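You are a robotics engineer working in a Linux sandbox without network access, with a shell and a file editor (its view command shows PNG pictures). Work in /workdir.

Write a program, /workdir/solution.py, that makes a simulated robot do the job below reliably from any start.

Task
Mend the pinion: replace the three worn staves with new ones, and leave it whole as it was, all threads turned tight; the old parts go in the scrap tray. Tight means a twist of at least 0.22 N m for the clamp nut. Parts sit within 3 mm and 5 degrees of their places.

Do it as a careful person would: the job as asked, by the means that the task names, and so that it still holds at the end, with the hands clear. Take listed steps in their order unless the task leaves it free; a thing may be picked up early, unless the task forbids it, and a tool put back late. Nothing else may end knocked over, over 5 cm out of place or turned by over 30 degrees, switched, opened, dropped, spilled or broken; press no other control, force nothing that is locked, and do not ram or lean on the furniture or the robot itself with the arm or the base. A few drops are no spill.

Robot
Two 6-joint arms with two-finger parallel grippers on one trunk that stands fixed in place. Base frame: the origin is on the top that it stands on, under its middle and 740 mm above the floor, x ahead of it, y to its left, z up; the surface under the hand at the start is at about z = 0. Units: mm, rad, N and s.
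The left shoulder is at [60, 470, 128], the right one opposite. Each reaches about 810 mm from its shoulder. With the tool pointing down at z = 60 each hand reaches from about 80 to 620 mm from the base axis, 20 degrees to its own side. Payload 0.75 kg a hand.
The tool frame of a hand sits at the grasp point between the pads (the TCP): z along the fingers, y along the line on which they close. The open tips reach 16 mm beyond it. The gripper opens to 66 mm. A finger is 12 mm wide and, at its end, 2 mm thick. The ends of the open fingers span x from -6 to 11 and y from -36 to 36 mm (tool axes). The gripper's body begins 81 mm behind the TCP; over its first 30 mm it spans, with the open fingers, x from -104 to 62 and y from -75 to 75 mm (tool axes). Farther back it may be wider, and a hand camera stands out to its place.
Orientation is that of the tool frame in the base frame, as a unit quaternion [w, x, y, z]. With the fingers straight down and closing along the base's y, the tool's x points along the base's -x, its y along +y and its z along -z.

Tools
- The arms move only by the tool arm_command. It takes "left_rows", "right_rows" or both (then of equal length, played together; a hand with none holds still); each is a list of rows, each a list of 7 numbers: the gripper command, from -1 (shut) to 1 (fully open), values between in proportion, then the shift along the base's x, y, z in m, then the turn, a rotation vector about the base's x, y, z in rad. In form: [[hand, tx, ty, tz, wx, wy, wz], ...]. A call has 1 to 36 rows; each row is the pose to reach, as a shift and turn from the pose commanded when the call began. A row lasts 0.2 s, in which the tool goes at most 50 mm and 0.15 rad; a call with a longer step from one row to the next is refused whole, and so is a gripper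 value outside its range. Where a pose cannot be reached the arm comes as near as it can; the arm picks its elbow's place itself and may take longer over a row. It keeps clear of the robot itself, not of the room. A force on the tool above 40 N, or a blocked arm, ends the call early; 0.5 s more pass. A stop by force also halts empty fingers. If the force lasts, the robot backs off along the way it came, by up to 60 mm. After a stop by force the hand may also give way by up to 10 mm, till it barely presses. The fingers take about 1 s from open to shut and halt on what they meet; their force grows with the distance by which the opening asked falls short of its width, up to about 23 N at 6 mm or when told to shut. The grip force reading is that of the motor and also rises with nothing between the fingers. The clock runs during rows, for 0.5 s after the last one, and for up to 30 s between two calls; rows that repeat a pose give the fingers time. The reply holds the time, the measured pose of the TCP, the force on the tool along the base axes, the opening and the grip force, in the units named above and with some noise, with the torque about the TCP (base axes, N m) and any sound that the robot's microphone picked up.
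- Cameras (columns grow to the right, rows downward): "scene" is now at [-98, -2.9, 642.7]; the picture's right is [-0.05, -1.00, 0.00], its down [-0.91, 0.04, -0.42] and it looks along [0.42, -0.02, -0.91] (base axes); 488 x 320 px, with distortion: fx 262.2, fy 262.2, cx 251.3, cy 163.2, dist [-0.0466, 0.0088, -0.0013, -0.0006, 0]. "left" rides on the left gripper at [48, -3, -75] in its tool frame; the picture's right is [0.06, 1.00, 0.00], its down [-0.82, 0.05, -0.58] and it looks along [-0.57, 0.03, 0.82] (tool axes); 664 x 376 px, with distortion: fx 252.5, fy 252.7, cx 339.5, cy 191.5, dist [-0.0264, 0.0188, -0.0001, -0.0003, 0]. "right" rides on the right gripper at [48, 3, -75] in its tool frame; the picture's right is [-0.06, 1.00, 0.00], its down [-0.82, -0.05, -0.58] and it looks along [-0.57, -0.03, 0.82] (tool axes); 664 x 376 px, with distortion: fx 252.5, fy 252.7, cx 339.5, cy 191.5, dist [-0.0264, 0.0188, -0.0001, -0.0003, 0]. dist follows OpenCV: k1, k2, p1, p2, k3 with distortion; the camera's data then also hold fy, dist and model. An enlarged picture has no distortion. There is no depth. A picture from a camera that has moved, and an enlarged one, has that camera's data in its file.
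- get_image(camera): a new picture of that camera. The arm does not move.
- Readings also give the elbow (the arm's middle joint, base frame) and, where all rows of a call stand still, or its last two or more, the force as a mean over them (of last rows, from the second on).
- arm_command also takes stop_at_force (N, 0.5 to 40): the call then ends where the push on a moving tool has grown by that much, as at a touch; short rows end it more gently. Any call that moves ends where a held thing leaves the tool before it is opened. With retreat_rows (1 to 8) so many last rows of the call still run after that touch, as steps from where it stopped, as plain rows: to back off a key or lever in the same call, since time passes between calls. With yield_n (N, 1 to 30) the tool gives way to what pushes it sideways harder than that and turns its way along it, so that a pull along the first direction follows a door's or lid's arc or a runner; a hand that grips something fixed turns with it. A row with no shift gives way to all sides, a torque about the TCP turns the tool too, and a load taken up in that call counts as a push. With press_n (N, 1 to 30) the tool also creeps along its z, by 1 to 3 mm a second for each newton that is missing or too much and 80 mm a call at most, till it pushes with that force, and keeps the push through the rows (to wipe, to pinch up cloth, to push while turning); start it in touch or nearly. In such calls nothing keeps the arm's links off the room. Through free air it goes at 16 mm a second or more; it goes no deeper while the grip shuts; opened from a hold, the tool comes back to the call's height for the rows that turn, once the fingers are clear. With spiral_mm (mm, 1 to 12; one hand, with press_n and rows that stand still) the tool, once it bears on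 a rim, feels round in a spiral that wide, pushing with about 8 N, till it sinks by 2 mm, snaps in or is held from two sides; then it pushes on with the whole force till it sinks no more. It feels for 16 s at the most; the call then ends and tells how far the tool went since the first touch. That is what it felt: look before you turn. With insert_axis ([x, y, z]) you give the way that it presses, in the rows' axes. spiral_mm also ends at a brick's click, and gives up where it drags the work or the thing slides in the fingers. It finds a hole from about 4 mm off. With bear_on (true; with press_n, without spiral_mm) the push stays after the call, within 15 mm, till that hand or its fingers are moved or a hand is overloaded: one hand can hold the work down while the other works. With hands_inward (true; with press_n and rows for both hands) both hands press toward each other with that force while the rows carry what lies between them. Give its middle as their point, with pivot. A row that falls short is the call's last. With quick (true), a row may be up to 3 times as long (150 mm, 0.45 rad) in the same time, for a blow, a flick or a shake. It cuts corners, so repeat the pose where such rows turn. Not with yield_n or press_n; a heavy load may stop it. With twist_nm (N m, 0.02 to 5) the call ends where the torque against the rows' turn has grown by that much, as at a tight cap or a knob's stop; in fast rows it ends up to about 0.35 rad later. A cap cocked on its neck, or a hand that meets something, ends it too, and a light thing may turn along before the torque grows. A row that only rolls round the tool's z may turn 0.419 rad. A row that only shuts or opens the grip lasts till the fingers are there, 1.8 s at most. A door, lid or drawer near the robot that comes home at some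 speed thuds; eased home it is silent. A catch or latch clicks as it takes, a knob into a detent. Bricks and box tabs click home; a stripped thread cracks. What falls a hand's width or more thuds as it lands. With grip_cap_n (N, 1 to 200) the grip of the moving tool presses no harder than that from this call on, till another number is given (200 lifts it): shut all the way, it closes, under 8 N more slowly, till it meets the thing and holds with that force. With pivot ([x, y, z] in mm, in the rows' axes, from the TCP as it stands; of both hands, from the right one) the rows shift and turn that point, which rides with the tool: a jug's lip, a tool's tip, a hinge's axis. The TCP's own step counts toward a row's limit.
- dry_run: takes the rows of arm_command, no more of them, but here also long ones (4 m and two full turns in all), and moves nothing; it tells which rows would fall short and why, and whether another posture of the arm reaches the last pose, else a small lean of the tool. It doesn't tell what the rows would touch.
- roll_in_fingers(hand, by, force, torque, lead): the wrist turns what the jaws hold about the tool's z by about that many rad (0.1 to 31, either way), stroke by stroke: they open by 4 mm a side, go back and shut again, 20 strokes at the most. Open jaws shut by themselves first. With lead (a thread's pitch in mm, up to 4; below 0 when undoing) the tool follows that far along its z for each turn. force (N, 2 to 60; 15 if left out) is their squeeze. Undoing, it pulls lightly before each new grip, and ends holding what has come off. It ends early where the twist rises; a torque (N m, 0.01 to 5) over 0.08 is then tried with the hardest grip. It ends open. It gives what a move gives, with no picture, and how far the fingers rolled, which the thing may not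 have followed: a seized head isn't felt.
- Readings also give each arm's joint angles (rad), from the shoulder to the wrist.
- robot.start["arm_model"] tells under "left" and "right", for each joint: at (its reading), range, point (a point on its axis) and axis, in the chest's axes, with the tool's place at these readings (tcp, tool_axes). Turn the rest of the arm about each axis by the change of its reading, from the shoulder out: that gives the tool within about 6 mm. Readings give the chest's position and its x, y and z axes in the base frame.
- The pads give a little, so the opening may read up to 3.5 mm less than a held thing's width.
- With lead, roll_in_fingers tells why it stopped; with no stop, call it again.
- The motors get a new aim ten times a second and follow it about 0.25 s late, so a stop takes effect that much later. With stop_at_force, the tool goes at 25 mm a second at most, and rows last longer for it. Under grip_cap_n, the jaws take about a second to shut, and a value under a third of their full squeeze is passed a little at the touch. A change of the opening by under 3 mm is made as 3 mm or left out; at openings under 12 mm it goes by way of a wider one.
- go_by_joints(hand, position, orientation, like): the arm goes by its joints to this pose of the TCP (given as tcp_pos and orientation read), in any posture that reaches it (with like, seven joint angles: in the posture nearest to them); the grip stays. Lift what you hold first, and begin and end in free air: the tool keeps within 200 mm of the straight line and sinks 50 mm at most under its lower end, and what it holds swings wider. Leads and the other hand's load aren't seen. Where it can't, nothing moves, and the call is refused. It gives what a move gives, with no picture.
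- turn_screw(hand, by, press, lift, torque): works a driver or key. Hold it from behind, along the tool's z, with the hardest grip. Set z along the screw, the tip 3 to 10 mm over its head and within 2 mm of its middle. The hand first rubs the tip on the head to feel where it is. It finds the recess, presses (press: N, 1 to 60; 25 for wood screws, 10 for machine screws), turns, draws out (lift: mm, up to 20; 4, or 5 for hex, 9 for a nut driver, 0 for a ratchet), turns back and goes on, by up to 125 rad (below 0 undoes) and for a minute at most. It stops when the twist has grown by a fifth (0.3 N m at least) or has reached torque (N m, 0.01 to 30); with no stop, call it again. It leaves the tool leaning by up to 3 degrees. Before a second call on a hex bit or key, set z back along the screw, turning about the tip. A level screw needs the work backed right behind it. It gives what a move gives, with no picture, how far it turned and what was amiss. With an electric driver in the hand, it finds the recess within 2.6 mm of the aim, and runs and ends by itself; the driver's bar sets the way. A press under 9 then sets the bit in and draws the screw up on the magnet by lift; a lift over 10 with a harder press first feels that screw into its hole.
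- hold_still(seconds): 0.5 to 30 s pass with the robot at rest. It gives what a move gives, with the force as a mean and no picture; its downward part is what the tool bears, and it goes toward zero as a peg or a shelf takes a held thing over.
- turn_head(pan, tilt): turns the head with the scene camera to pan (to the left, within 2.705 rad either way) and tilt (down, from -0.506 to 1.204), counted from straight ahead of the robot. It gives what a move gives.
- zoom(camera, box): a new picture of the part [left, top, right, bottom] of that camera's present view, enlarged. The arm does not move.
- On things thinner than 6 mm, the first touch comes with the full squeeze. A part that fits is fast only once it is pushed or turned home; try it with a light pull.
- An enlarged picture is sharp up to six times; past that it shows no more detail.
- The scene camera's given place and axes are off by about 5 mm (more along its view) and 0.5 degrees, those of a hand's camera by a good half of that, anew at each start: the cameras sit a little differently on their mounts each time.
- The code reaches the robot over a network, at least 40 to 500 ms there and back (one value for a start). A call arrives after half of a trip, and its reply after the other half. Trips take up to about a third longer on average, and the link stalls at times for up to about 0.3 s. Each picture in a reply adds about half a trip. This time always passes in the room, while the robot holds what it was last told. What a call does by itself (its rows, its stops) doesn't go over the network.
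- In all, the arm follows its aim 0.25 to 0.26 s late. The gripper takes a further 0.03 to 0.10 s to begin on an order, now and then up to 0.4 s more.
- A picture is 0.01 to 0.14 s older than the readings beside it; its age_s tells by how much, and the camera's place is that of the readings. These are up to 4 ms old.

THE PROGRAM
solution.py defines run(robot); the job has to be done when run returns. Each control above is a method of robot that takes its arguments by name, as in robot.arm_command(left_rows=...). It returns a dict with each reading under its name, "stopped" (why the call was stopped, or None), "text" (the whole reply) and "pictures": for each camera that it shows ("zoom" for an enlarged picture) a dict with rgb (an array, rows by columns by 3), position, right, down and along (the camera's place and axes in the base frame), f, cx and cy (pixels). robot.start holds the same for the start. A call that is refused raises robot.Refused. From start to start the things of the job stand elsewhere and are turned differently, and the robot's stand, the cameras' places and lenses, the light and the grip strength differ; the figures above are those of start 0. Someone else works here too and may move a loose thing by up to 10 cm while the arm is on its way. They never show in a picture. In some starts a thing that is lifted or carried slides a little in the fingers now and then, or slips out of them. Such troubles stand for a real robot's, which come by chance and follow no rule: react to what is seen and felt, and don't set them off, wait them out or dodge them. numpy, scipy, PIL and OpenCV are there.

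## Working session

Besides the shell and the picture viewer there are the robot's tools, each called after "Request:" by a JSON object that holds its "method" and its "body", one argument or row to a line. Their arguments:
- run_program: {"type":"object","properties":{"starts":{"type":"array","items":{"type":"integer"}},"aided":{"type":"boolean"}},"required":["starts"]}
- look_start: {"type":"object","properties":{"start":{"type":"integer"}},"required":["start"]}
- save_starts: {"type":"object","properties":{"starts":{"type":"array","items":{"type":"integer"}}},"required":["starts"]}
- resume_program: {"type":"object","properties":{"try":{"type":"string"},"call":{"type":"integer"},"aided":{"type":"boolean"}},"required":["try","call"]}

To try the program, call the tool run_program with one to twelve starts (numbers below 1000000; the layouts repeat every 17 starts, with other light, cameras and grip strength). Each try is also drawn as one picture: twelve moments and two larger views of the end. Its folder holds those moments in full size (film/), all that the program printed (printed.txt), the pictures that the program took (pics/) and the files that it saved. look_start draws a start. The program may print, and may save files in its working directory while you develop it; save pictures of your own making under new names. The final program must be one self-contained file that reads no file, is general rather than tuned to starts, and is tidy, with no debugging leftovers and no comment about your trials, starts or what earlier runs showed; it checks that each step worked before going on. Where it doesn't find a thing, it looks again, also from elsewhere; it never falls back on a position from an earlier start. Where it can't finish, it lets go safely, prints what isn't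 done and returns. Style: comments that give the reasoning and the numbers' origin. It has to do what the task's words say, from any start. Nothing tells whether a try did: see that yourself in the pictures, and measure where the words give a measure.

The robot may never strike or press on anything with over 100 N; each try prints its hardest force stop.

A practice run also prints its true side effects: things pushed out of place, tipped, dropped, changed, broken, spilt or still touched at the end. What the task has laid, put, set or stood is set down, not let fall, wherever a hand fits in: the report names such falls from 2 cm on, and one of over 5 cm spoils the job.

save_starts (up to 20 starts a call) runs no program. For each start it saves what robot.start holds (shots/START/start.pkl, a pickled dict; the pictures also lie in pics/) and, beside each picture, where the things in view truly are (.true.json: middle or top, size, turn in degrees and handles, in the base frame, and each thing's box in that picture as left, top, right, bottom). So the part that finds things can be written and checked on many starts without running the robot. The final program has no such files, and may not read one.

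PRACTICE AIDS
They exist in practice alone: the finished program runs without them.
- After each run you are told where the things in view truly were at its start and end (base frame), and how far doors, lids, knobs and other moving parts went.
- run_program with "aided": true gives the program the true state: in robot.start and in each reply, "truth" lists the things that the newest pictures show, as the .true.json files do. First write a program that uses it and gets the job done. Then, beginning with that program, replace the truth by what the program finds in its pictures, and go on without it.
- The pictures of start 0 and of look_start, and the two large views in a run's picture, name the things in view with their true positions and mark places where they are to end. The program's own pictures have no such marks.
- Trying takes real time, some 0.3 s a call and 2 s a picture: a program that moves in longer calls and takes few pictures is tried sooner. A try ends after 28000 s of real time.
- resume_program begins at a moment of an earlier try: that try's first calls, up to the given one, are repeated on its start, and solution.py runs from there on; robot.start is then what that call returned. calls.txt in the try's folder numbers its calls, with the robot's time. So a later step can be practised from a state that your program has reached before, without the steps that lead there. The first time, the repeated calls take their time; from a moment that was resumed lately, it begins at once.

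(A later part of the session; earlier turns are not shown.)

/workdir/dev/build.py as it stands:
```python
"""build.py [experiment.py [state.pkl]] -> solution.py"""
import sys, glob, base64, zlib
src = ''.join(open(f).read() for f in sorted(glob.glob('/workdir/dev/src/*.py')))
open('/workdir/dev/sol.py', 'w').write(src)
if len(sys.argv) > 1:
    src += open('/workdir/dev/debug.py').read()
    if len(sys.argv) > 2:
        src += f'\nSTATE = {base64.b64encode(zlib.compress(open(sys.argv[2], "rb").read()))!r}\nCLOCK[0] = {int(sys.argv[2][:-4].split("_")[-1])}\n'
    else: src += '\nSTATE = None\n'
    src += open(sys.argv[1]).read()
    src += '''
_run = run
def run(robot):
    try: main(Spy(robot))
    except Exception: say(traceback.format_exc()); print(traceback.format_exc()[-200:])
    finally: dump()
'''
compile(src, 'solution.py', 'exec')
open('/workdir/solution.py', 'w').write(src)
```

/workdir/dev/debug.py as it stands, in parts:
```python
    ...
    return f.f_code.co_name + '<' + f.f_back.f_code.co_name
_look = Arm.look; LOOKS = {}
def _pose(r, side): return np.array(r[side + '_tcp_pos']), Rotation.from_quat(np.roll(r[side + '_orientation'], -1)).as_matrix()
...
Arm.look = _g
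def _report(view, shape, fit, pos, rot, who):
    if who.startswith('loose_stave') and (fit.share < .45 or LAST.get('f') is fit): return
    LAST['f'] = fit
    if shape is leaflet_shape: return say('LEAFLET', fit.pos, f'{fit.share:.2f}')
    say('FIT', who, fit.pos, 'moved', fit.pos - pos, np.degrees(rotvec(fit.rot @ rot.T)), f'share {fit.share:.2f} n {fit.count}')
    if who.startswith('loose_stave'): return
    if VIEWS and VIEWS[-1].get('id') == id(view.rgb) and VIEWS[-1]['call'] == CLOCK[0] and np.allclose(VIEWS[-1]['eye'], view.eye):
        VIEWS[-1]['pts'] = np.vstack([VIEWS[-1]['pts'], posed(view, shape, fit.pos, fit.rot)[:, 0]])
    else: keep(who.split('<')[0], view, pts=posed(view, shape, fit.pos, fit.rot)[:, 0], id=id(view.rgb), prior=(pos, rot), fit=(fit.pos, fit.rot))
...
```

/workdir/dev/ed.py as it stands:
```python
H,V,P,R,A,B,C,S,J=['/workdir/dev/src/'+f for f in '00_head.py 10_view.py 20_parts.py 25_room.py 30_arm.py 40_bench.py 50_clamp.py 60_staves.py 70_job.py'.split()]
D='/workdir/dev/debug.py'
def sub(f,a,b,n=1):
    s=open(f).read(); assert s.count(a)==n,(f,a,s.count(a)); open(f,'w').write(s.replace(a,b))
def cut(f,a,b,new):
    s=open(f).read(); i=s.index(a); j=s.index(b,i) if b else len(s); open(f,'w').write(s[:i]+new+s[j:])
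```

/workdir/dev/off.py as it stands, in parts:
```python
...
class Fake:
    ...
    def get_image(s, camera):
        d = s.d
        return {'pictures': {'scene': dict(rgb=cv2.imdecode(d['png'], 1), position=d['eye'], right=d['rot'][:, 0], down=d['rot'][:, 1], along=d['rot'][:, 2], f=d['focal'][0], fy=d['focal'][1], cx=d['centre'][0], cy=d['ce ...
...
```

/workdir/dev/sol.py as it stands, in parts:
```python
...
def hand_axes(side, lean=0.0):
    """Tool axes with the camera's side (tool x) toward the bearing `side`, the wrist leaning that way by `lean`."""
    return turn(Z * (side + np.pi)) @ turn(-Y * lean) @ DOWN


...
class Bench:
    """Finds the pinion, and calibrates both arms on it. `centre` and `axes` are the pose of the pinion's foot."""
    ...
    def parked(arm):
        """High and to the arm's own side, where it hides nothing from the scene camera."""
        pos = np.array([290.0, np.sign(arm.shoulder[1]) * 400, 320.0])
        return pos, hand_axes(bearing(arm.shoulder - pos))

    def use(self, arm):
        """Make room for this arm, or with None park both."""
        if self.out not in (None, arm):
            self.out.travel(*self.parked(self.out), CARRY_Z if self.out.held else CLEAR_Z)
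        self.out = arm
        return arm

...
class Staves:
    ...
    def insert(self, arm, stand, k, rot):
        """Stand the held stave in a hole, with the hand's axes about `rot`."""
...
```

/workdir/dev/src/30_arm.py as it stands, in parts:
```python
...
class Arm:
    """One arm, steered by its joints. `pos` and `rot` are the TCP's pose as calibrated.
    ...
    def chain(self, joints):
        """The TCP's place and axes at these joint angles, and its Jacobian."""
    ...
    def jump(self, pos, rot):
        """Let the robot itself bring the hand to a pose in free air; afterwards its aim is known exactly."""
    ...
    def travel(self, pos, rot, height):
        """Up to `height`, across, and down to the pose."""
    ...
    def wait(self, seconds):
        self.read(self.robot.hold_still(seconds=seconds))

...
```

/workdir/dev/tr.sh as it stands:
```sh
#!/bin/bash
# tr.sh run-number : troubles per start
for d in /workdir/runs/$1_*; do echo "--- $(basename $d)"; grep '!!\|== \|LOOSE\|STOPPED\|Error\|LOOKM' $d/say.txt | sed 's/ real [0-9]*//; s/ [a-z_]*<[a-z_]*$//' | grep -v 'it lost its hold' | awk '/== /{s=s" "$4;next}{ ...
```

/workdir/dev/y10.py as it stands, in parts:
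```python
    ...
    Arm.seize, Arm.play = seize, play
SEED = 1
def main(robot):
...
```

```bash
cd /workdir; cat > dev/y11.py <<'E'
def main(robot):
    b = Bench(robot); a = b.arms[0]; b.use(a)
    p0, R0 = _pose(robot.start, 'left'); m = R0.T @ (a.lens.eye - p0)
    def cam(r): p, R = _pose(r, 'left'); return p + R @ m
    def mine(): t, R, _ = a.chain(a.joints); return t + R @ a.mount[0]
    a.jump(*b.parked(a))
    for pos, side, lean in (((230, 4, 260), -.8, 0), ((230, 4, 260), -.8, -.3), ((300, 100, 260), 2, .3), ((330, -90, 260), -.8, -.45), ((150, 150, 260), 3, 0), ((230, 4, 260), -.8, -.3)):
        a.travel(np.array(pos, float), hand_axes(side, lean), 260); A = cam(a.reply); M = mine()
        r = robot.get_image(camera='left'); P = np.array(r['pictures']['left']['position'])
        a.wait(.5); B = cam(a.reply); M2 = mine()
        P2 = np.array(robot.get_image(camera='left')['pictures']['left']['position'])
        print('P-A', P - A, 'B-A', B - A, 'P2-P', P2 - P, 'P-M', P - M, 'P2-M2', P2 - M2)
    print([k for k in r], r['pictures']['left'].keys())
E
python3 dev/build.py dev/y11.py
```

```text
(no output)
```

Request:
{"method": "run_program", "body": {
  "starts": [27]
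}}

```text
start 27: the program ran to its end; ended at 10 s after 3 calls; force stops 0; side effects: none; picture: runs/038_start27/film.png
truly, at the start (base frame, mm): pale stave middle [291.0, 316.0, 54.0], turned -103.0 degrees; pale stave middle [230.0, 75.0, 76.0], turned -90.0 degrees; pale stave middle [277.0, 257.0, 54.0], turned -103.0 degrees; pale stave middle [160.0, 75.0, 76.0], turned -90.0 degrees; pale stave middle [264.0, 199.0, 54.0], turned -103.0 degrees; pale stave middle [160.0, 5.0, 76.0], turned -90.0 degrees; top disc middle [195.0, 40.0, 133.0], turned -90.0 degrees; clamp nut middle [195.0, 40.0, 165.0], turned -90.0 degrees; worn stave middle [230.0, 5.0, 76.0], turned -90.0 degrees; worn stave middle [145.0, 40.0, 76.0], turned -90.0 degrees; scrap top [197.0, -220.0, 4.0], turned -103.0 degrees; stave rack middle [277.0, 257.0, 8.0], turned -103.0 degrees; lantern leaflet middle [501.0, -204.0, 133.0], turned -92.0 degrees; scrap tray middle [197.0, -220.0, 18.0], turned -103.0 degrees
truly, at the end (base frame, mm): pale stave middle [291.0, 316.0, 54.0], turned -103.0 degrees; pale stave middle [230.0, 75.0, 76.0], turned -90.0 degrees; pale stave middle [277.0, 257.0, 54.0], turned -103.0 degrees; pale stave middle [160.0, 75.0, 76.0], turned -90.0 degrees; pale stave middle [264.0, 199.0, 54.0], turned -103.0 degrees; pale stave middle [160.0, 5.0, 76.0], turned -90.0 degrees; top disc middle [195.0, 40.0, 133.0], turned -90.0 degrees; clamp nut middle [195.0, 40.0, 165.0], turned -90.0 degrees; worn stave middle [230.0, 5.0, 76.0], turned -90.0 degrees; worn stave middle [145.0, 40.0, 76.0], turned -90.0 degrees; scrap top [197.0, -220.0, 4.0], turned -103.0 degrees; scrap tray middle [197.0, -220.0, 18.0], turned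 -103.0 degrees; lantern leaflet middle [501.0, -204.0, 133.0], turned -92.0 degrees; stave rack middle [277.0, 257.0, 8.0], turned -103.0 degrees
^^^^
  File "solution.py", line 824, in play
    raise Mishap(f'the {self.side} arm was stopped: {stopped or "it lost its hold"}')
<run_path>.Mishap: the left arm was stopped: a pose was out of reach
```

```bash
cd /workdir; grep TEXT runs/038_start27/say.txt | cut -c1-400; sed -i 's/for pos, side, lean in (.*/for pos, side, lean in (((230, 4, 228), 2, 0), ((260, 100, 228), 2, -.3), ((300, 100, 260), 2, .3), ((300, 0, 228), 1, -.1), ((150, 150, 260), 3, 0), ((230, 4, 228), .3, 0)):/; s/hand_axes(side, lean), 260)/hand_axes(side, lean), 228)/' dev/y11.py; python3 dev/build.py dev/y11.py
```

```text
[3 10s] TEXT arm_command ['left hand out of reach, approached as far as the arm can: row 1 (row 1: the arm would meet the other arm; short by 6.0 mm and 0.052 rad)']
```

Request:
{"method": "run_program", "body": {
  "starts": [27]
}}

```text
start 27: the program ran to its end; ended at 6 s after 2 calls; force stops 1, the hardest at 40 N; side effects: none; picture: runs/039_start27/film.png
truly, at the start (base frame, mm): pale stave middle [291.0, 316.0, 54.0], turned -103.0 degrees; pale stave middle [230.0, 75.0, 76.0], turned -90.0 degrees; pale stave middle [277.0, 257.0, 54.0], turned -103.0 degrees; pale stave middle [160.0, 75.0, 76.0], turned -90.0 degrees; pale stave middle [264.0, 199.0, 54.0], turned -103.0 degrees; pale stave middle [160.0, 5.0, 76.0], turned -90.0 degrees; top disc middle [195.0, 40.0, 133.0], turned -90.0 degrees; clamp nut middle [195.0, 40.0, 165.0], turned -90.0 degrees; worn stave middle [230.0, 5.0, 76.0], turned -90.0 degrees; worn stave middle [145.0, 40.0, 76.0], turned -90.0 degrees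; scrap top [197.0, -220.0, 4.0], turned -103.0 degrees; stave rack middle [277.0, 257.0, 8.0], turned -103.0 degrees; lantern leaflet middle [501.0, -204.0, 133.0], turned -92.0 degrees; scrap tray middle [197.0, -220.0, 18.0], turned -103.0 degrees
truly, at the end (base frame, mm): pale stave middle [291.0, 316.0, 54.0], turned -103.0 degrees; pale stave middle [230.0, 75.0, 76.0], turned -90.0 degrees; pale stave middle [277.0, 257.0, 54.0], turned -103.0 degrees; pale stave middle [160.0, 75.0, 76.0], turned -90.0 degrees; pale stave middle [264.0, 199.0, 54.0], turned -103.0 degrees; pale stave middle [160.0, 5.0, 76.0], turned -90.0 degrees; top disc middle [195.0, 40.0, 133.0], turned -90.0 degrees; clamp nut middle [195.0, 40.0, 165.0], turned -90.0 degrees; worn stave middle [230.0, 5.0, 76.0], turned -90.0 degrees; worn stave middle [145.0, 40.0, 76.0], turned -90.0 degrees; scrap top [197.0, -220.0, 4.0], turned -103.0 degrees; lantern leaflet middle [501.0, -204.0, 133.0], turned -92.0 degrees; stave rack middle [277.0, 257.0, 8.0], turned -103.0 degrees; scrap tray middle [197.0, -220.0, 18.0], turned -103.0 degrees
m was stopped: stopped in row 19 (left hand): the force on the tool passed its limit at 40 N (the readings are from after the stop) (hand on the other arm); the commanded pose is now the measured one
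```

```bash
cd /workdir; sed -i 's/    a.jump(\*b.parked(a))/    for x in b.arms: x.jump(*b.parked(x))/; s/((230, 4, 228), .3, 0))/((230, 4, 228), -.8, -.1))/' dev/y11.py; python3 dev/build.py dev/y11.py
```

```text
(no output)
```

Request:
{"method": "run_program", "body": {
  "starts": [27]
}}

```text
start 27: the program ran to its end; ended at 21 s after 14 calls; force stops 0; side effects: none; picture: runs/040_start27/film.png
truly, at the start (base frame, mm): pale stave middle [291.0, 316.0, 54.0], turned -103.0 degrees; pale stave middle [230.0, 75.0, 76.0], turned -90.0 degrees; pale stave middle [277.0, 257.0, 54.0], turned -103.0 degrees; pale stave middle [160.0, 75.0, 76.0], turned -90.0 degrees; pale stave middle [264.0, 199.0, 54.0], turned -103.0 degrees; pale stave middle [160.0, 5.0, 76.0], turned -90.0 degrees; top disc middle [195.0, 40.0, 133.0], turned -90.0 degrees; clamp nut middle [195.0, 40.0, 165.0], turned -90.0 degrees; worn stave middle [230.0, 5.0, 76.0], turned -90.0 degrees; worn stave middle [145.0, 40.0, 76.0], turned -90.0 degrees; scrap top [197.0, -220.0, 4.0], turned -103.0 degrees; stave rack middle [277.0, 257.0, 8.0], turned -103.0 degrees; lantern leaflet middle [501.0, -204.0, 133.0], turned -92.0 degrees; scrap tray middle [197.0, -220.0, 18.0], turned -103.0 degrees
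truly, at the end (base frame, mm): pale stave middle [195.0, -10.0, 76.0], turned -90.0 degrees; pale stave middle [291.0, 316.0, 54.0], turned -103.0 degrees; pale stave middle [245.0, 40.0, 76.0], turned -90.0 degrees; pale stave middle [230.0, 75.0, 76.0], turned -90.0 degrees; pale stave middle [277.0, 257.0, 54.0], turned -103.0 degrees; pale stave middle [160.0, 75.0, 76.0], turned -90.0 degrees; pale stave middle [264.0, 199.0, 54.0], turned -103.0 degrees; pale stave middle [160.0, 5.0, 76.0], turned -90.0 degrees; top disc middle [195.0, 40.0, 133.0], turned -90.0 degrees; clamp nut middle [195.0, 40.0, 165.0], turned -90.0 degrees; worn stave middle [230.0, 5.0, 76.0], turned -90.0 degrees; worn stave middle [145.0, 40.0, 76.0], turned -90.0 degrees; scrap top [197.0, -220.0, 4.0], turned -103.0 degrees; stave rack middle [277.0, 257.0, 8.0], turned -103.0 degrees; lantern leaflet middle [501.0, -204.0, 133.0], turned -92.0 degrees; scrap tray middle [197.0, -220.0, 18.0], turned -103.0 degrees
P-A [-0.65  1.19 -0.04] B-A [-0.13 -0.02  0.02] P2-P [0.  0.  0.1] P-M [-0.61  1.02  0.03] P2-M2 [-0.59  1.05  0.06]
P-A [-0.37  1.02  0.38] B-A [0. 0. 0.] P2-P [0. 0. 0.] P-M [-0.63  1.09  0.38] P2-M2 [-0.63  1.09  0.38]
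P-A [-0.22  0.71 -0.14] B-A [0.  0.  0.1] P2-P [-0.1  0.   0. ] P-M [-0.1   0.85 -0.06] P2-M2 [-0.16  0.78 -0.07]
^^^^^^^^^^^^^^^^^^^^^^^^^^
  File "solution.py", line 878, in swing
    raise Mishap(f'the {self.side} arm cannot reach {np.round(pos)}')
<run_path>.Mishap: the left arm cannot reach [300.   0. 228.]
```

```bash
cd /workdir; python3 - <<'E'
import sys; sys.path.insert(0,'dev')
from ed import *
cut(D,"_look = Arm.look; LOOKS","def _report(","")
E
sed -i 's/^SEED = 1/SEED = 1/' dev/y10.py; python3 dev/build.py dev/y10.py
```

```text
(no output)
```

Request:
{"method": "run_program", "body": {
  "starts": [4,9,10,12,33,3,5,6,7,11]
}}

```text
start 4: the program ran to its end; ended at 1669 s after 712 calls; force stops 0; side effects: none; picture: runs/041_start4/film.png
truly, at the start (base frame, mm): pale stave middle [245.0, -10.0, 76.0], turned -90.0 degrees; pale stave middle [375.0, 271.0, 54.0], turned -59.0 degrees; pale stave middle [280.0, 75.0, 76.0], turned -90.0 degrees; pale stave middle [407.0, 220.0, 54.0], turned -59.0 degrees; pale stave middle [210.0, 75.0, 76.0], turned -90.0 degrees; pale stave middle [438.0, 168.0, 54.0], turned -59.0 degrees; pale stave middle [210.0, 5.0, 76.0], turned -90.0 degrees; top disc middle [245.0, 40.0, 133.0], turned -90.0 degrees; clamp nut middle [245.0, 40.0, 165.0], turned -90.0 degrees; worn stave middle [280.0, 5.0, 76.0], turned -90.0 degrees; worn stave middle [245.0, 90.0, 76.0], turned -90.0 degrees; worn stave middle [195.0, 40.0, 76.0], turned -90.0 degrees; scrap top [289.0, -172.0, 4.0], turned -59.0 degrees; scrap tray middle [289.0, -172.0, 18.0], turned -59.0 degrees; stave rack middle [407.0, 220.0, 8.0], turned -59.0 degrees; lantern leaflet middle [536.0, -228.0, 133.0], turned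 -100.0 degrees
truly, at the end (base frame, mm): pale stave middle [245.0, -10.0, 76.0], turned -90.0 degrees; pale stave middle [245.0, 90.0, 76.0], turned -42.0 degrees; pale stave middle [295.0, 40.0, 76.0], turned -90.0 degrees; pale stave middle [281.0, 75.0, 76.0], turned -90.0 degrees; pale stave middle [195.0, 40.0, 76.0], turned -52.0 degrees; pale stave middle [209.0, 75.0, 76.0], turned -90.0 degrees; pale stave middle [281.0, 5.0, 76.0], turned 90.0 degrees; pale stave middle [210.0, 5.0, 76.0], turned -90.0 degrees; top disc middle [245.0, 40.0, 133.0], turned -89.0 degrees; clamp nut middle [245.0, 40.0, 165.0], turned -7.0 degrees; worn stave middle [279.0, -196.0, 14.0], turned 32.0 degrees; worn stave middle [315.0, -162.0, 14.0], turned 70.0 degrees; worn stave middle [264.0, -133.0, 14.0], turned -58.0 degrees; scrap top [289.0, -172.0, 4.0], turned -59.0 degrees; lantern leaflet middle [536.0, -228.0, 133.0], turned -100.0 degrees; stave rack middle [405.0, 221.0, 8.0], turned -58.0 degrees
The pinion is mended.

start 9: the program ran to its end; ended at 1648 s after 733 calls; force stops 0; side effects: none; picture: runs/041_start9/film.png
truly, at the start (base frame, mm): pale stave middle [295.0, -60.0, 76.0], turned -90.0 degrees; pale stave middle [228.0, 289.0, 54.0], turned -114.0 degrees; pale stave middle [330.0, 25.0, 76.0], turned -90.0 degrees; pale stave middle [204.0, 234.0, 54.0], turned -114.0 degrees; pale stave middle [260.0, 25.0, 76.0], turned -90.0 degrees; pale stave middle [179.0, 179.0, 54.0], turned -114.0 degrees; pale stave middle [260.0, -45.0, 76.0], turned -90.0 degrees; top disc middle [295.0, -10.0, 133.0], turned -90.0 degrees; clamp nut middle [295.0, -10.0, 165.0], turned -90.0 degrees; worn stave middle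 [330.0, -45.0, 76.0], turned -90.0 degrees; worn stave middle [295.0, 40.0, 76.0], turned -90.0 degrees; worn stave middle [245.0, -10.0, 76.0], turned -90.0 degrees; scrap top [257.0, -291.0, 4.0], turned -88.0 degrees; stave rack middle [204.0, 234.0, 8.0], turned -114.0 degrees; scrap tray middle [257.0, -291.0, 18.0], turned -88.0 degrees; lantern leaflet middle [582.0, -183.0, 133.0], turned -88.0 degrees
truly, at the end (base frame, mm): pale stave middle [295.0, -60.0, 76.0], turned -90.0 degrees; pale stave middle [331.0, -45.0, 76.0], turned 122.0 degrees; pale stave middle [345.0, -10.0, 76.0], turned -90.0 degrees; pale stave middle [330.0, 25.0, 76.0], turned -90.0 degrees; pale stave middle [245.0, -11.0, 76.0], turned -105.0 degrees; pale stave middle [260.0, 25.0, 76.0], turned -90.0 degrees; pale stave middle [295.0, 40.0, 76.0], turned -176.0 degrees; pale stave middle [260.0, -45.0, 76.0], turned -90.0 degrees; top disc middle [295.0, -10.0, 133.0], turned -90.0 degrees; clamp nut middle [295.0, -10.0, 165.0], turned 52.0 degrees; worn stave middle [255.0, -287.0, 14.0], turned 93.0 degrees; worn stave middle [261.0, -332.0, 14.0], turned -87.0 degrees; worn stave middle [253.0, -244.0, 14.0], turned -88.0 degrees; scrap top [257.0, -291.0, 4.0], turned -87.0 degrees; scrap tray middle [257.0, -291.0, 18.0], turned -87.0 degrees; stave rack middle [204.0, 233.0, 8.0], turned -114.0 degrees
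The pinion is mended.

start 10: the program ran to its end; ended at 472 s after 166 calls; force stops 0; side effects: none; picture: runs/041_start10/film.png
truly, at the start (base frame, mm): pale stave middle [291.0, 316.0, 54.0], turned -103.0 degrees; pale stave middle [230.0, 75.0, 76.0], turned -90.0 degrees; pale stave middle [277.0, 257.0, 54.0], turned -103.0 degrees; pale stave middle [160.0, 75.0, 76.0], turned -90.0 degrees; pale stave middle [264.0, 199.0, 54.0], turned -103.0 degrees; pale stave middle [160.0, 5.0, 76.0], turned -90.0 degrees; top disc middle [195.0, 40.0, 133.0], turned -90.0 degrees; clamp nut middle [195.0, 40.0, 165.0], turned -90.0 degrees; worn stave middle [145.0, 40.0, 76.0], turned -90.0 degrees; scrap top [197.0, -220.0, 4.0], turned -103.0 degrees; stave rack middle [277.0, 257.0, 8.0], turned -103.0 degrees; lantern leaflet middle [501.0, -204.0, 133.0], turned -92.0 degrees; scrap tray middle [197.0, -220.0, 18.0], turned -103.0 degrees
truly, at the end (base frame, mm): pale stave middle [195.0, -10.0, 76.0], turned -90.0 degrees; pale stave middle [291.0, 316.0, 54.0], turned -103.0 degrees; pale stave middle [245.0, 40.0, 76.0], turned -90.0 degrees; pale stave middle [230.0, 75.0, 76.0], turned -90.0 degrees; pale stave middle [277.0, 257.0, 54.0], turned -103.0 degrees; pale stave middle [160.0, 75.0, 76.0], turned -90.0 degrees; pale stave middle [264.0, 199.0, 54.0], turned -103.0 degrees; pale stave middle [160.0, 5.0, 76.0], turned -90.0 degrees; top disc middle [195.0, 40.0, 133.0], turned -90.0 degrees; clamp nut middle [175.0, -178.0, 13.0], turned 53.0 degrees; worn stave middle [230.0, 5.0, 76.0], turned -90.0 degrees; worn stave middle [145.0, 40.0, 76.0], turned -90.0 degrees; scrap top [197.0, -221.0,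 4.0], turned -104.0 degrees; stave rack middle [277.0, 257.0, 8.0], turned -103.0 degrees; lantern leaflet middle [501.0, -204.0, 133.0], turned -92.0 degrees; scrap tray middle [197.0, -221.0, 18.0], turned -104.0 degrees
Not finished: the nut is not off, nor what comes after it (the hand finds no room at the nut).

start 12: the program ran to its end; ended at 380 s after 145 calls; force stops 0; side effects: none; picture: runs/041_start12/film.png
truly, at the start (base frame, mm): pale stave middle [295.0, -10.0, 76.0], turned -90.0 degrees; pale stave middle [224.0, 347.0, 54.0], turned -81.0 degrees; pale stave middle [330.0, 75.0, 76.0], turned -90.0 degrees; pale stave middle [233.0, 288.0, 54.0], turned -81.0 degrees; pale stave middle [260.0, 75.0, 76.0], turned -90.0 degrees; pale stave middle [242.0, 229.0, 54.0], turned -81.0 degrees; pale stave middle [260.0, 5.0, 76.0], turned -90.0 degrees; top disc middle [295.0, 40.0, 133.0], turned -90.0 degrees; clamp nut middle [295.0, 40.0, 165.0], turned -90.0 degrees; worn stave middle [330.0, 5.0, 76.0], turned -90.0 degrees; worn stave middle [295.0, 90.0, 76.0], turned -90.0 degrees; worn stave middle [245.0, 40.0, 76.0], turned -90.0 degrees; scrap top [275.0, -242.0, 4.0], turned -61.0 degrees; stave rack middle [233.0, 288.0, 8.0], turned -81.0 degrees; scrap tray middle [275.0, -242.0, 18.0], turned -61.0 degrees; lantern leaflet middle [551.0, -229.0, 133.0], turned -90.0 degrees
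truly, at the end (base frame, mm): pale stave middle [295.0, -10.0, 76.0], turned -90.0 degrees; pale stave middle [224.0, 347.0, 54.0], turned -81.0 degrees; pale stave middle [345.0, 40.0, 76.0], turned -90.0 degrees; pale stave middle [330.0, 75.0, 76.0], turned -90.0 degrees; pale stave middle [233.0, 288.0, 54.0], turned -81.0 degrees; pale stave middle [260.0, 75.0, 76.0], turned -90.0 degrees; pale stave middle [242.0, 229.0, 54.0], turned -81.0 degrees; pale stave middle [260.0, 5.0, 76.0], turned -90.0 degrees; top disc middle [295.0, 40.0, 133.0], turned -90.0 degrees; clamp nut middle [221.0, 114.0, 9.0], turned 130.0 degrees; worn stave middle [330.0, 5.0, 76.0], turned -90.0 degrees; worn stave middle [295.0, 90.0, 76.0], turned -90.0 degrees; worn stave middle [245.0, 40.0, 76.0], turned -90.0 degrees; scrap top [275.0, -242.0, 4.0], turned -61.0 degrees; stave rack middle [233.0, 288.0, 8.0], turned -81.0 degrees; scrap tray middle [275.0, -242.0, 18.0], turned -61.0 degrees
Not finished: the nut is not off, nor what comes after it (the hand finds no room at the nut).

start 33: the program ran to its end; ended at 1214 s after 531 calls; force stops 0; side effects: none; picture: runs/041_start33/film.png
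truly, at the start (base frame, mm): pale stave middle [295.0, -110.0, 76.0], turned -90.0 degrees; pale stave middle [181.0, 290.0, 54.0], turned -80.0 degrees; pale stave middle [330.0, -25.0, 76.0], turned -90.0 degrees; pale stave middle [191.0, 230.0, 54.0], turned -80.0 degrees; pale stave middle [260.0, -25.0, 76.0], turned -90.0 degrees; pale stave middle [202.0, 171.0, 54.0], turned -80.0 degrees; pale stave middle [260.0, -95.0, 76.0], turned -90.0 degrees; top disc middle [295.0, -60.0, 133.0], turned -90.0 degrees; clamp nut middle [295.0, -60.0, 165.0], turned -90.0 degrees; worn stave middle [330.0, -95.0, 76.0], turned -90.0 degrees; worn stave middle [295.0, -10.0, 76.0], turned -90.0 degrees; worn stave middle [245.0, -60.0, 76.0], turned -90.0 degrees; scrap top [227.0, -260.0, 4.0], turned -126.0 degrees; scrap tray middle [227.0, -260.0, 18.0], turned -126.0 degrees; stave rack middle [191.0, 230.0, 8.0], turned -80.0 degrees; lantern leaflet middle [545.0, -263.0, 133.0], turned -86.0 degrees
truly, at the end (base frame, mm): pale stave middle [295.0, -110.0, 76.0], turned -90.0 degrees; pale stave middle [295.0, -10.0, 76.0], turned -158.0 degrees; pale stave middle [345.0, -60.0, 76.0], turned -90.0 degrees; pale stave middle [330.0, -25.0, 76.0], turned -90.0 degrees; pale stave middle [245.0, -60.0, 76.0], turned -72.0 degrees; pale stave middle [260.0, -25.0, 76.0], turned -90.0 degrees; pale stave middle [330.0, -95.0, 76.0], turned 82.0 degrees; pale stave middle [260.0, -95.0, 76.0], turned -90.0 degrees; top disc middle [295.0, -60.0, 133.0], turned -90.0 degrees; clamp nut middle [295.0, -60.0, 165.0], turned 47.0 degrees; worn stave middle [225.0, -258.0, 14.0], turned 144.0 degrees; worn stave middle [250.0, -277.0, 14.0], turned 144.0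 degrees; worn stave middle [200.0, -239.0, 14.0], turned -36.0 degrees; scrap top [228.0, -258.0, 4.0], turned -126.0 degrees; scrap tray middle [228.0, -258.0, 18.0], turned -126.0 degrees; stave rack middle [191.0, 232.0, 8.0], turned -80.0 degrees
The pinion is mended.

start 3: the program ran to its end; ended at 1241 s after 564 calls; force stops 0; side effects: none; picture: runs/041_start3/film.png
truly, at the start (base frame, mm): pale stave middle [354.0, 307.0, 54.0], turned -95.0 degrees; pale stave middle [349.0, 247.0, 54.0], turned -95.0 degrees; pale stave middle [160.0, 75.0, 76.0], turned -90.0 degrees; pale stave middle [344.0, 187.0, 54.0], turned -95.0 degrees; pale stave middle [160.0, 5.0, 76.0], turned -90.0 degrees; top disc middle [195.0, 40.0, 133.0], turned -90.0 degrees; clamp nut middle [195.0, 40.0, 165.0], turned -90.0 degrees; worn stave middle [145.0, 40.0, 76.0], turned -90.0 degrees; scrap top [164.0, -217.0, 4.0], turned -60.0 degrees; stave rack middle [349.0, 247.0, 8.0], turned -95.0 degrees; scrap tray middle [164.0, -217.0, 18.0], turned -60.0 degrees; lantern leaflet middle [511.0, -145.0, 133.0], turned -87.0 degrees
truly, at the end (base frame, mm): pale stave middle [195.0, -10.0, 76.0], turned -90.0 degrees; pale stave middle [230.0, 4.0, 76.0], turned 30.0 degrees; pale stave middle [245.0, 40.0, 76.0], turned -90.0 degrees; pale stave middle [230.0, 75.0, 76.0], turned -90.0 degrees; pale stave middle [145.0, 40.0, 76.0], turned -95.0 degrees; pale stave middle [160.0, 75.0, 76.0], turned -90.0 degrees; pale stave middle [195.0, 90.0, 76.0], turned -175.0 degrees; pale stave middle [160.0, 5.0, 76.0], turned -90.0 degrees; top disc middle [195.0, 40.0, 133.0], turned -90.0 degrees; clamp nut middle [195.0, 40.0,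 165.0], turned -11.0 degrees; worn stave middle [158.0, -209.0, 14.0], turned 31.0 degrees; worn stave middle [188.0, -196.0, 14.0], turned -149.0 degrees; worn stave middle [134.0, -225.0, 14.0], turned -149.0 degrees; scrap top [164.0, -217.0, 4.0], turned -60.0 degrees; stave rack middle [349.0, 247.0, 8.0], turned -95.0 degrees; scrap tray middle [164.0, -217.0, 18.0], turned -60.0 degrees
The pinion is mended.

start 5: the program ran to its end; ended at 1746 s after 665 calls; force stops 0; side effects: none; picture: runs/041_start5/film.png
truly, at the start (base frame, mm): pale stave middle [245.0, -60.0, 76.0], turned -90.0 degrees; pale stave middle [196.0, 331.0, 54.0], turned -111.0 degrees; pale stave middle [280.0, 25.0, 76.0], turned -90.0 degrees; pale stave middle [174.0, 275.0, 54.0], turned -111.0 degrees; pale stave middle [210.0, 25.0, 76.0], turned -90.0 degrees; pale stave middle [152.0, 219.0, 54.0], turned -111.0 degrees; pale stave middle [210.0, -45.0, 76.0], turned -90.0 degrees; top disc middle [245.0, -10.0, 133.0], turned -90.0 degrees; clamp nut middle [245.0, -10.0, 165.0], turned -90.0 degrees; worn stave middle [280.0, -45.0, 76.0], turned -90.0 degrees; worn stave middle [245.0, 40.0, 76.0], turned -90.0 degrees; worn stave middle [195.0, -10.0, 76.0], turned -90.0 degrees; scrap top [300.0, -205.0, 4.0], turned -105.0 degrees; scrap tray middle [300.0, -205.0, 18.0], turned -105.0 degrees; stave rack middle [174.0, 275.0, 8.0], turned -111.0 degrees; lantern leaflet middle [544.0, -191.0, 133.0], turned -91.0 degrees
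truly, at the end (base frame, mm): pale stave middle [245.0, -60.0, 76.0], turned -90.0 degrees; pale stave middle [280.0, -46.0, 76.0], turned 29.0 degrees; pale stave middle [295.0, -10.0, 76.0], turned -90.0 degrees; pale stave middle [281.0, 25.0, 76.0], turned -90.0 degrees; pale stave middle [195.0, -10.0, 76.0], turned -94.0 degrees; pale stave middle [210.0, 25.0, 76.0], turned -90.0 degrees; pale stave middle [245.0, 40.0, 76.0], turned -171.0 degrees; pale stave middle [210.0, -45.0, 76.0], turned -90.0 degrees; top disc middle [245.0, -10.0, 133.0], turned -90.0 degrees; clamp nut middle [245.0, -10.0, 165.0], turned 54.0 degrees; worn stave middle [301.0, -203.0, 14.0], turned 165.0 degrees; worn stave middle [332.0, -213.0, 14.0], turned -16.0 degrees; worn stave middle [271.0, -197.0, 14.0], turned -15.0 degrees; scrap top [301.0, -202.0, 4.0], turned -105.0 degrees; stave rack middle [174.0, 275.0, 8.0], turned -111.0 degrees; scrap tray middle [301.0, -202.0, 18.0], turned -105.0 degrees
The pinion is mended.

start 6: the program ran to its end; ended at 610 s after 213 calls; force stops 0; side effects: lp worn2 was dropped, not set down; picture: runs/041_start6/film.png
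truly, at the start (base frame, mm): pale stave middle [114.0, 330.0, 54.0], turned -68.0 degrees; pale stave middle [230.0, 75.0, 76.0], turned -90.0 degrees; pale stave middle [137.0, 274.0, 54.0], turned -68.0 degrees; pale stave middle [160.0, 75.0, 76.0], turned -90.0 degrees; pale stave middle [160.0, 219.0, 54.0], turned -68.0 degrees; pale stave middle [160.0, 5.0, 76.0], turned -90.0 degrees; top disc middle [195.0, 40.0, 133.0], turned -90.0 degrees; clamp nut middle [195.0, 40.0, 165.0], turned -90.0 degrees; worn stave middle [230.0, 5.0, 76.0], turned -90.0 degrees; worn stave middle [145.0, 40.0, 76.0], turned -90.0 degrees; scrap top [213.0, -235.0, 4.0], turned -75.0 degrees; stave rack middle [137.0, 274.0, 8.0], turned -68.0 degrees; scrap tray middle [213.0, -235.0, 18.0], turned -75.0 degrees; lantern leaflet middle [453.0, -101.0, 133.0], turned -91.0 degrees
truly, at the end (base frame, mm): pale stave middle [195.0, -10.0, 76.0], turned -90.0 degrees; pale stave middle [114.0, 330.0, 54.0], turned -68.0 degrees; pale stave middle [245.0, 40.0, 76.0], turned -90.0 degrees; pale stave middle [230.0, 75.0, 76.0], turned -90.0 degrees; pale stave middle [137.0, 274.0, 54.0], turned -68.0 degrees; pale stave middle [160.0, 75.0, 76.0], turned -90.0 degrees; pale stave middle [160.0, 219.0, 54.0], turned -68.0 degrees; pale stave middle [160.0, 5.0, 76.0], turned -90.0 degrees; top disc middle [328.0, 244.0, 19.0], turned -62.0 degrees; clamp nut middle [28.0, 169.0, 13.0], turned -146.0 degrees; worn stave middle [230.0, 5.0, 76.0], turned -90.0 degrees; worn stave middle [218.0, -275.0, 14.0], turned -75.0 degrees; worn stave middle [63.0, -38.0, 10.0], turned -170.0 degrees; scrap top [214.0, -235.0, 4.0], turned -75.0 degrees; scrap tray middle [214.0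, -235.0, 18.0], turned -75.0 degrees; stave rack middle [137.0, 274.0, 8.0], turned -68.0 degrees
Not finished: the worn staves are not all in the tray, nor what comes after it (neither hand can get at a stave that has fallen).

start 7: the program ran to its end; ended at 1270 s after 567 calls; force stops 0; side effects: none; picture: runs/041_start7/film.png
truly, at the start (base frame, mm): pale stave middle [122.0, 299.0, 54.0], turned -55.0 degrees; pale stave middle [230.0, 75.0, 76.0], turned -90.0 degrees; pale stave middle [157.0, 250.0, 54.0], turned -55.0 degrees; pale stave middle [160.0, 75.0, 76.0], turned -90.0 degrees; pale stave middle [191.0, 201.0, 54.0], turned -55.0 degrees; pale stave middle [160.0, 5.0, 76.0], turned -90.0 degrees; top disc middle [195.0, 40.0, 133.0], turned -90.0 degrees; clamp nut middle [195.0, 40.0, 165.0], turned -90.0 degrees; worn stave middle [230.0, 5.0, 76.0], turned -90.0 degrees; worn stave middle [145.0, 40.0, 76.0], turned -90.0 degrees; scrap top [253.0, -251.0, 4.0], turned -74.0 degrees; stave rack middle [157.0, 250.0, 8.0], turned -55.0 degrees; scrap tray middle [253.0, -251.0, 18.0], turned -74.0 degrees; lantern leaflet middle [474.0, -215.0, 133.0], turned -94.0 degrees
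truly, at the end (base frame, mm): pale stave middle [195.0, -10.0, 76.0], turned -90.0 degrees; pale stave middle [195.0, 90.0, 76.0], turned -115.0 degrees; pale stave middle [245.0, 40.0, 76.0], turned -90.0 degrees; pale stave middle [230.0, 75.0, 76.0], turned -90.0 degrees; pale stave middle [145.0, 40.0, 76.0], turned -30.0 degrees; pale stave middle [160.0, 75.0, 76.0], turned -90.0 degrees; pale stave middle [230.0, 4.0, 76.0], turned 64.0 degrees; pale stave middle [160.0, 5.0, 76.0], turned -90.0 degrees; top disc middle [195.0, 40.0, 133.0], turned -89.0 degrees; clamp nut middle [195.0, 40.0, 165.0], turned -10.0 degrees; worn stave middle [252.0, -247.0, 14.0], turned 107.0 degrees; worn stave middle [263.0, -289.0, 14.0], turned -74.0 degrees; worn stave middle [241.0, -204.0, 14.0], turned -74.0 degrees; scrap top [255.0, -250.0, 4.0], turned -74.0 degrees; scrap tray middle [255.0, -250.0, 18.0], turned -74.0 degrees; lantern leaflet middle [474.0, -215.0, 133.0], turned -94.0 degrees
The pinion is mended.

start 11: the program ran to its end; ended at 1764 s after 710 calls; force stops 0; side effects: none; picture: runs/041_start11/film.png
truly, at the start (base frame, mm): pale stave middle [245.0, -60.0, 76.0], turned -90.0 degrees; pale stave middle [276.0, 354.0, 54.0], turned -103.0 degrees; pale stave middle [280.0, 25.0, 76.0], turned -90.0 degrees; pale stave middle [263.0, 296.0, 54.0], turned -103.0 degrees; pale stave middle [210.0, 25.0, 76.0], turned -90.0 degrees; pale stave middle [249.0, 238.0, 54.0], turned -103.0 degrees; pale stave middle [210.0, -45.0, 76.0], turned -90.0 degrees; top disc middle [245.0, -10.0, 133.0], turned -90.0 degrees; clamp nut middle [245.0, -10.0, 165.0], turned -90.0 degrees; worn stave middle [280.0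, -45.0, 76.0], turned -90.0 degrees; worn stave middle [245.0, 40.0, 76.0], turned -90.0 degrees; worn stave middle [195.0, -10.0, 76.0], turned -90.0 degrees; scrap top [294.0, -250.0, 4.0], turned -86.0 degrees; scrap tray middle [294.0, -250.0, 18.0], turned -86.0 degrees; stave rack middle [263.0, 296.0, 8.0], turned -103.0 degrees; lantern leaflet middle [493.0, -291.0, 133.0], turned -90.0 degrees
truly, at the end (base frame, mm): pale stave middle [245.0, -60.0, 76.0], turned -90.0 degrees; pale stave middle [280.0, -46.0, 76.0], turned -110.0 degrees; pale stave middle [295.0, -10.0, 76.0], turned -90.0 degrees; pale stave middle [280.0, 25.0, 76.0], turned -90.0 degrees; pale stave middle [194.0, -10.0, 76.0], turned -105.0 degrees; pale stave middle [210.0, 25.0, 76.0], turned -90.0 degrees; pale stave middle [245.0, 40.0, 76.0], turned 176.0 degrees; pale stave middle [210.0, -45.0, 76.0], turned -90.0 degrees; top disc middle [245.0, -10.0, 133.0], turned -90.0 degrees; clamp nut middle [245.0, -10.0, 165.0], turned 56.0 degrees; worn stave middle [293.0, -256.0, 14.0], turned 95.0 degrees; worn stave middle [292.0, -303.0, 14.0], turned -85.0 degrees; worn stave middle [295.0, -211.0, 14.0], turned -85.0 degrees; scrap top [297.0, -256.0, 4.0], turned -85.0 degrees; stave rack middle [262.0, 297.0, 8.0], turned -102.0 degrees; lantern leaflet middle [493.0, -291.0, 133.0], turned -90.0 degrees
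The pinion is mended.
```

```bash
cd /workdir; dev/tr.sh 041
```

```text
--- 041_start10
 == survey nut_off
[116 324s] !! SLIP nut_off at [196.  35. 227.]
[162 457s] !! Trouble the hand finds no room at the nut
 == let_go
--- 041_start11
 == survey nut_off
[133 386s] !! SLIP nut_off at [238. -69. 229.]
 == disc_off find_worn scrap scrap
[238 675s] !! SLIP scrap at [205. -11. 134.]
[239 678s] !! Mishap emulated slip did not empty the hand
 == scrap
[262 739s] !! SLIP scrap at [288. -46. 135.]
 == renew renew renew
[346 949s] !! SLIP renew at [285. 230. 277.]
[356 975s] LOOSE [288.56 222.98 188.81] 3 [317.11 265.48  18.53] [-0.98 -0.    0.22] 0.82
[366 1004s] !! SLIP renew at [351. 264.  45.]
[377 1038s] LOOSE [272.17 263.6   55.53] 3 [319.45 247.42  18.6 ] [-0.99 -0.02  0.15] 0.59
[389 1072s] !! SLIP renew at [267. 235. 273.]
[399 1099s] LOOSE [271.94 221.76 193.75] 3 [199.29 272.64  16.23] [ 0.88 -0.44  0.15] 0.95
[421 1159s] !! Mishap the stave had to be stood in the rack for a better grip
 == disc_on nut_on tighten let_go
--- 041_start12
 == survey nut_off
[120 310s] !! SLIP nut_off at [214.  96. 228.]
[141 368s] !! Trouble the hand finds no room at the nut
 == let_go
--- 041_start3
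 == survey nut_off disc_off find_worn scrap scrap
[193 484s] !! SLIP scrap at [156.  41. 138.]
 == scrap
[226 568s] !! SLIP scrap at [237.   8. 141.]
 == renew renew renew disc_on nut_on
[361 869s] !! SLIP nut_on at [222. 278. 109.]
[374 899s] !! SLIP nut_on at [222. 277. 134.]
 == tighten let_go
--- 041_start33
 == survey nut_off disc_off find_worn scrap scrap scrap renew renew renew disc_on nut_on tighten let_go
--- 041_start4
 == survey nut_off disc_off find_worn scrap
[180 451s] !! SLIP scrap at [239.  79. 209.]
 == scrap
[212 527s] !! SLIP scrap at [192.  32. 133.]
[213 530s] !! Mishap emulated slip did not empty the hand
 == scrap renew
[262 651s] !! SLIP renew at [374. 262. 252.]
[279 689s] !! SLIP renew at [310. 176. 274.]
[289 714s] LOOSE [307.38 177.61 188.41] 3 none
[297 735s] LOOSE [346. 219.   0.] 3 [324.58 205.14  60.16] [-0.03  0.11  0.99] 0.58
[300 746s] !! Mishap the stave was not seen
[309 769s] LOOSE [307.38 177.61 188.41] 3 none
[317 791s] LOOSE [346. 219.   0.] 3 [323.71 207.31  58.58] [-0.01  0.05  1.  ] 0.55
[320 801s] !! Mishap the stave was not seen
[329 824s] LOOSE [307.38 177.61 188.41] 3 none
[337 845s] LOOSE [346. 219.   0.] 3 [324.33 205.18  59.84] [-0.02  0.11  0.99] 0.59
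[340 855s] !! Mishap the stave was not seen
[349 879s] LOOSE [307.38 177.61 188.41] 3 none
[357 900s] LOOSE [346. 219.   0.] 3 none
[367 927s] LOOSE [190.  81.   0.] 3 none
[370 940s] LOOSE [190.  81.   0.] 4 none
[372 945s] LOOSE [190.  81.   0.] 5 none
[382 974s] LOOSE [232. 111.   0.] 3 none
[393 1008s] LOOSE [353.66  33.2    0.  ] 3 none
[399 1024s] LOOSE [274.2  142.57   0.  ] 3 [325.84 201.92  47.27] [0.03 0.02 1.  ] 0.52
[407 1047s] !! SLIP renew at [267. 127. 275.]
[417 1070s] LOOSE [270.94 128.17 186.69] 3 [281.9  139.15  48.91] [0.   0.01 1.  ] 0.77
[427 1093s] !! SLIP renew at [281. 138. 101.]
[428 1095s] !! Mishap emulated slip did not empty the hand
 == renew renew disc_on
[494 1245s] !! Mishap the fingers shut to 0 mm, not to 41
 == nut_on tighten let_go
--- 041_start5
 == survey nut_off
[109 319s] !! SLIP nut_off at [248.  -7. 213.]
[130 383s] !! SLIP nut_off at [ 249. -129.  229.]
[158 467s] !! SLIP nut_off at [ 172. -135.  155.]
[179 530s] !! SLIP nut_off at [ 163. -185.   32.]
[180 534s] !! Mishap emulated slip did not empty the hand
[202 584s] !! Mishap the bench was not felt
[223 631s] STOPPED arm_command stopped in row 5 (right hand): the held thing left the tool; the commanded pose is now the measured one
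[223 631s] !! Mishap the right arm was stopped: stopped in row 5 (right hand): the held thing left the tool; the commanded pose is now the measured on
[254 718s] !! SLIP nut_off at [ 217. -376.   41.]
[273 772s] !! SLIP nut_off at [ 342. -397.   52.]
 == disc_off find_worn scrap scrap scrap renew renew renew disc_on nut_on tighten let_go
--- 041_start6
 == survey nut_off disc_off find_worn scrap scrap
[194 553s] !! SLIP scrap at [145.  34. 274.]
[208 593s] LOOSE [144.34  52.05 186.55] 3 [ 68.73 -41.    24.16] [0.02 0.93 0.38] 0.55
[208 593s] !! Trouble neither hand can get at a stave that has fallen
 == let_go
--- 041_start7
 == survey nut_off disc_off find_worn scrap scrap
[191 490s] !! SLIP scrap at [150.  47. 142.]
 == scrap
[226 575s] !! SLIP scrap at [232.  14. 137.]
 == renew renew renew
[307 758s] !! SLIP renew at [194. 208. 189.]
 == disc_on nut_on
[375 917s] !! SLIP nut_on at [ 42. 179. 111.]
[396 967s] !! SLIP nut_on at [199.  45. 192.]
[397 970s] !! Mishap emulated slip did not empty the hand
 == tighten let_go
--- 041_start9
 == survey nut_off disc_off find_worn scrap
[181 461s] !! SLIP scrap at [300.  40. 136.]
[197 500s] LOOSE [300.07  44.59  54.06] 3 none
[200 510s] LOOSE [300.07  44.59  54.06] 4 [298.91  50.55  75.55] [-0.01  0.17  0.99] 0.85
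 == scrap scrap renew renew renew
[311 776s] !! SLIP renew at [233. 291. 116.]
[323 804s] LOOSE [230.28 291.33  31.44] 3 [169.44 333.69  16.27] [ 0.99 -0.1   0.11] 0.94
[330 824s] !! SLIP renew at [205. 330.  52.]
[341 855s] LOOSE [124.16 337.72  34.92] 3 [173.7  374.77  17.26] [-0.99  0.12  0.08] 0.51
[343 863s] !! Mishap the stave was not seen
[353 890s] LOOSE [124.16 337.72  34.92] 3 [173.81 374.87  18.17] [-0.99  0.12  0.08] 0.51
[355 898s] !! Mishap the stave was not seen
[365 926s] LOOSE [124.16 337.72  34.92] 3 [174.12 373.6   15.09] [ 1.   -0.07  0.01] 0.58
[373 946s] !! SLIP renew at [208. 372.  44.]
[384 974s] LOOSE [128.74 378.33  36.  ] 3 [173.29 368.44  10.05] [-1.    0.08  0.01] 0.82
[394 1006s] !! SLIP renew at [206. 356. 276.]
[405 1035s] LOOSE [126.92 350.21 262.37] 3 [220.28 362.32  14.29] [ 1.   -0.03 -0.06] 0.60
[425 1084s] !! Mishap the stave had to be stood in the rack for a better grip
 == disc_on nut_on
[490 1239s] !! SLIP nut_on at [ 373. -145.  228.]
 == tighten let_go
```

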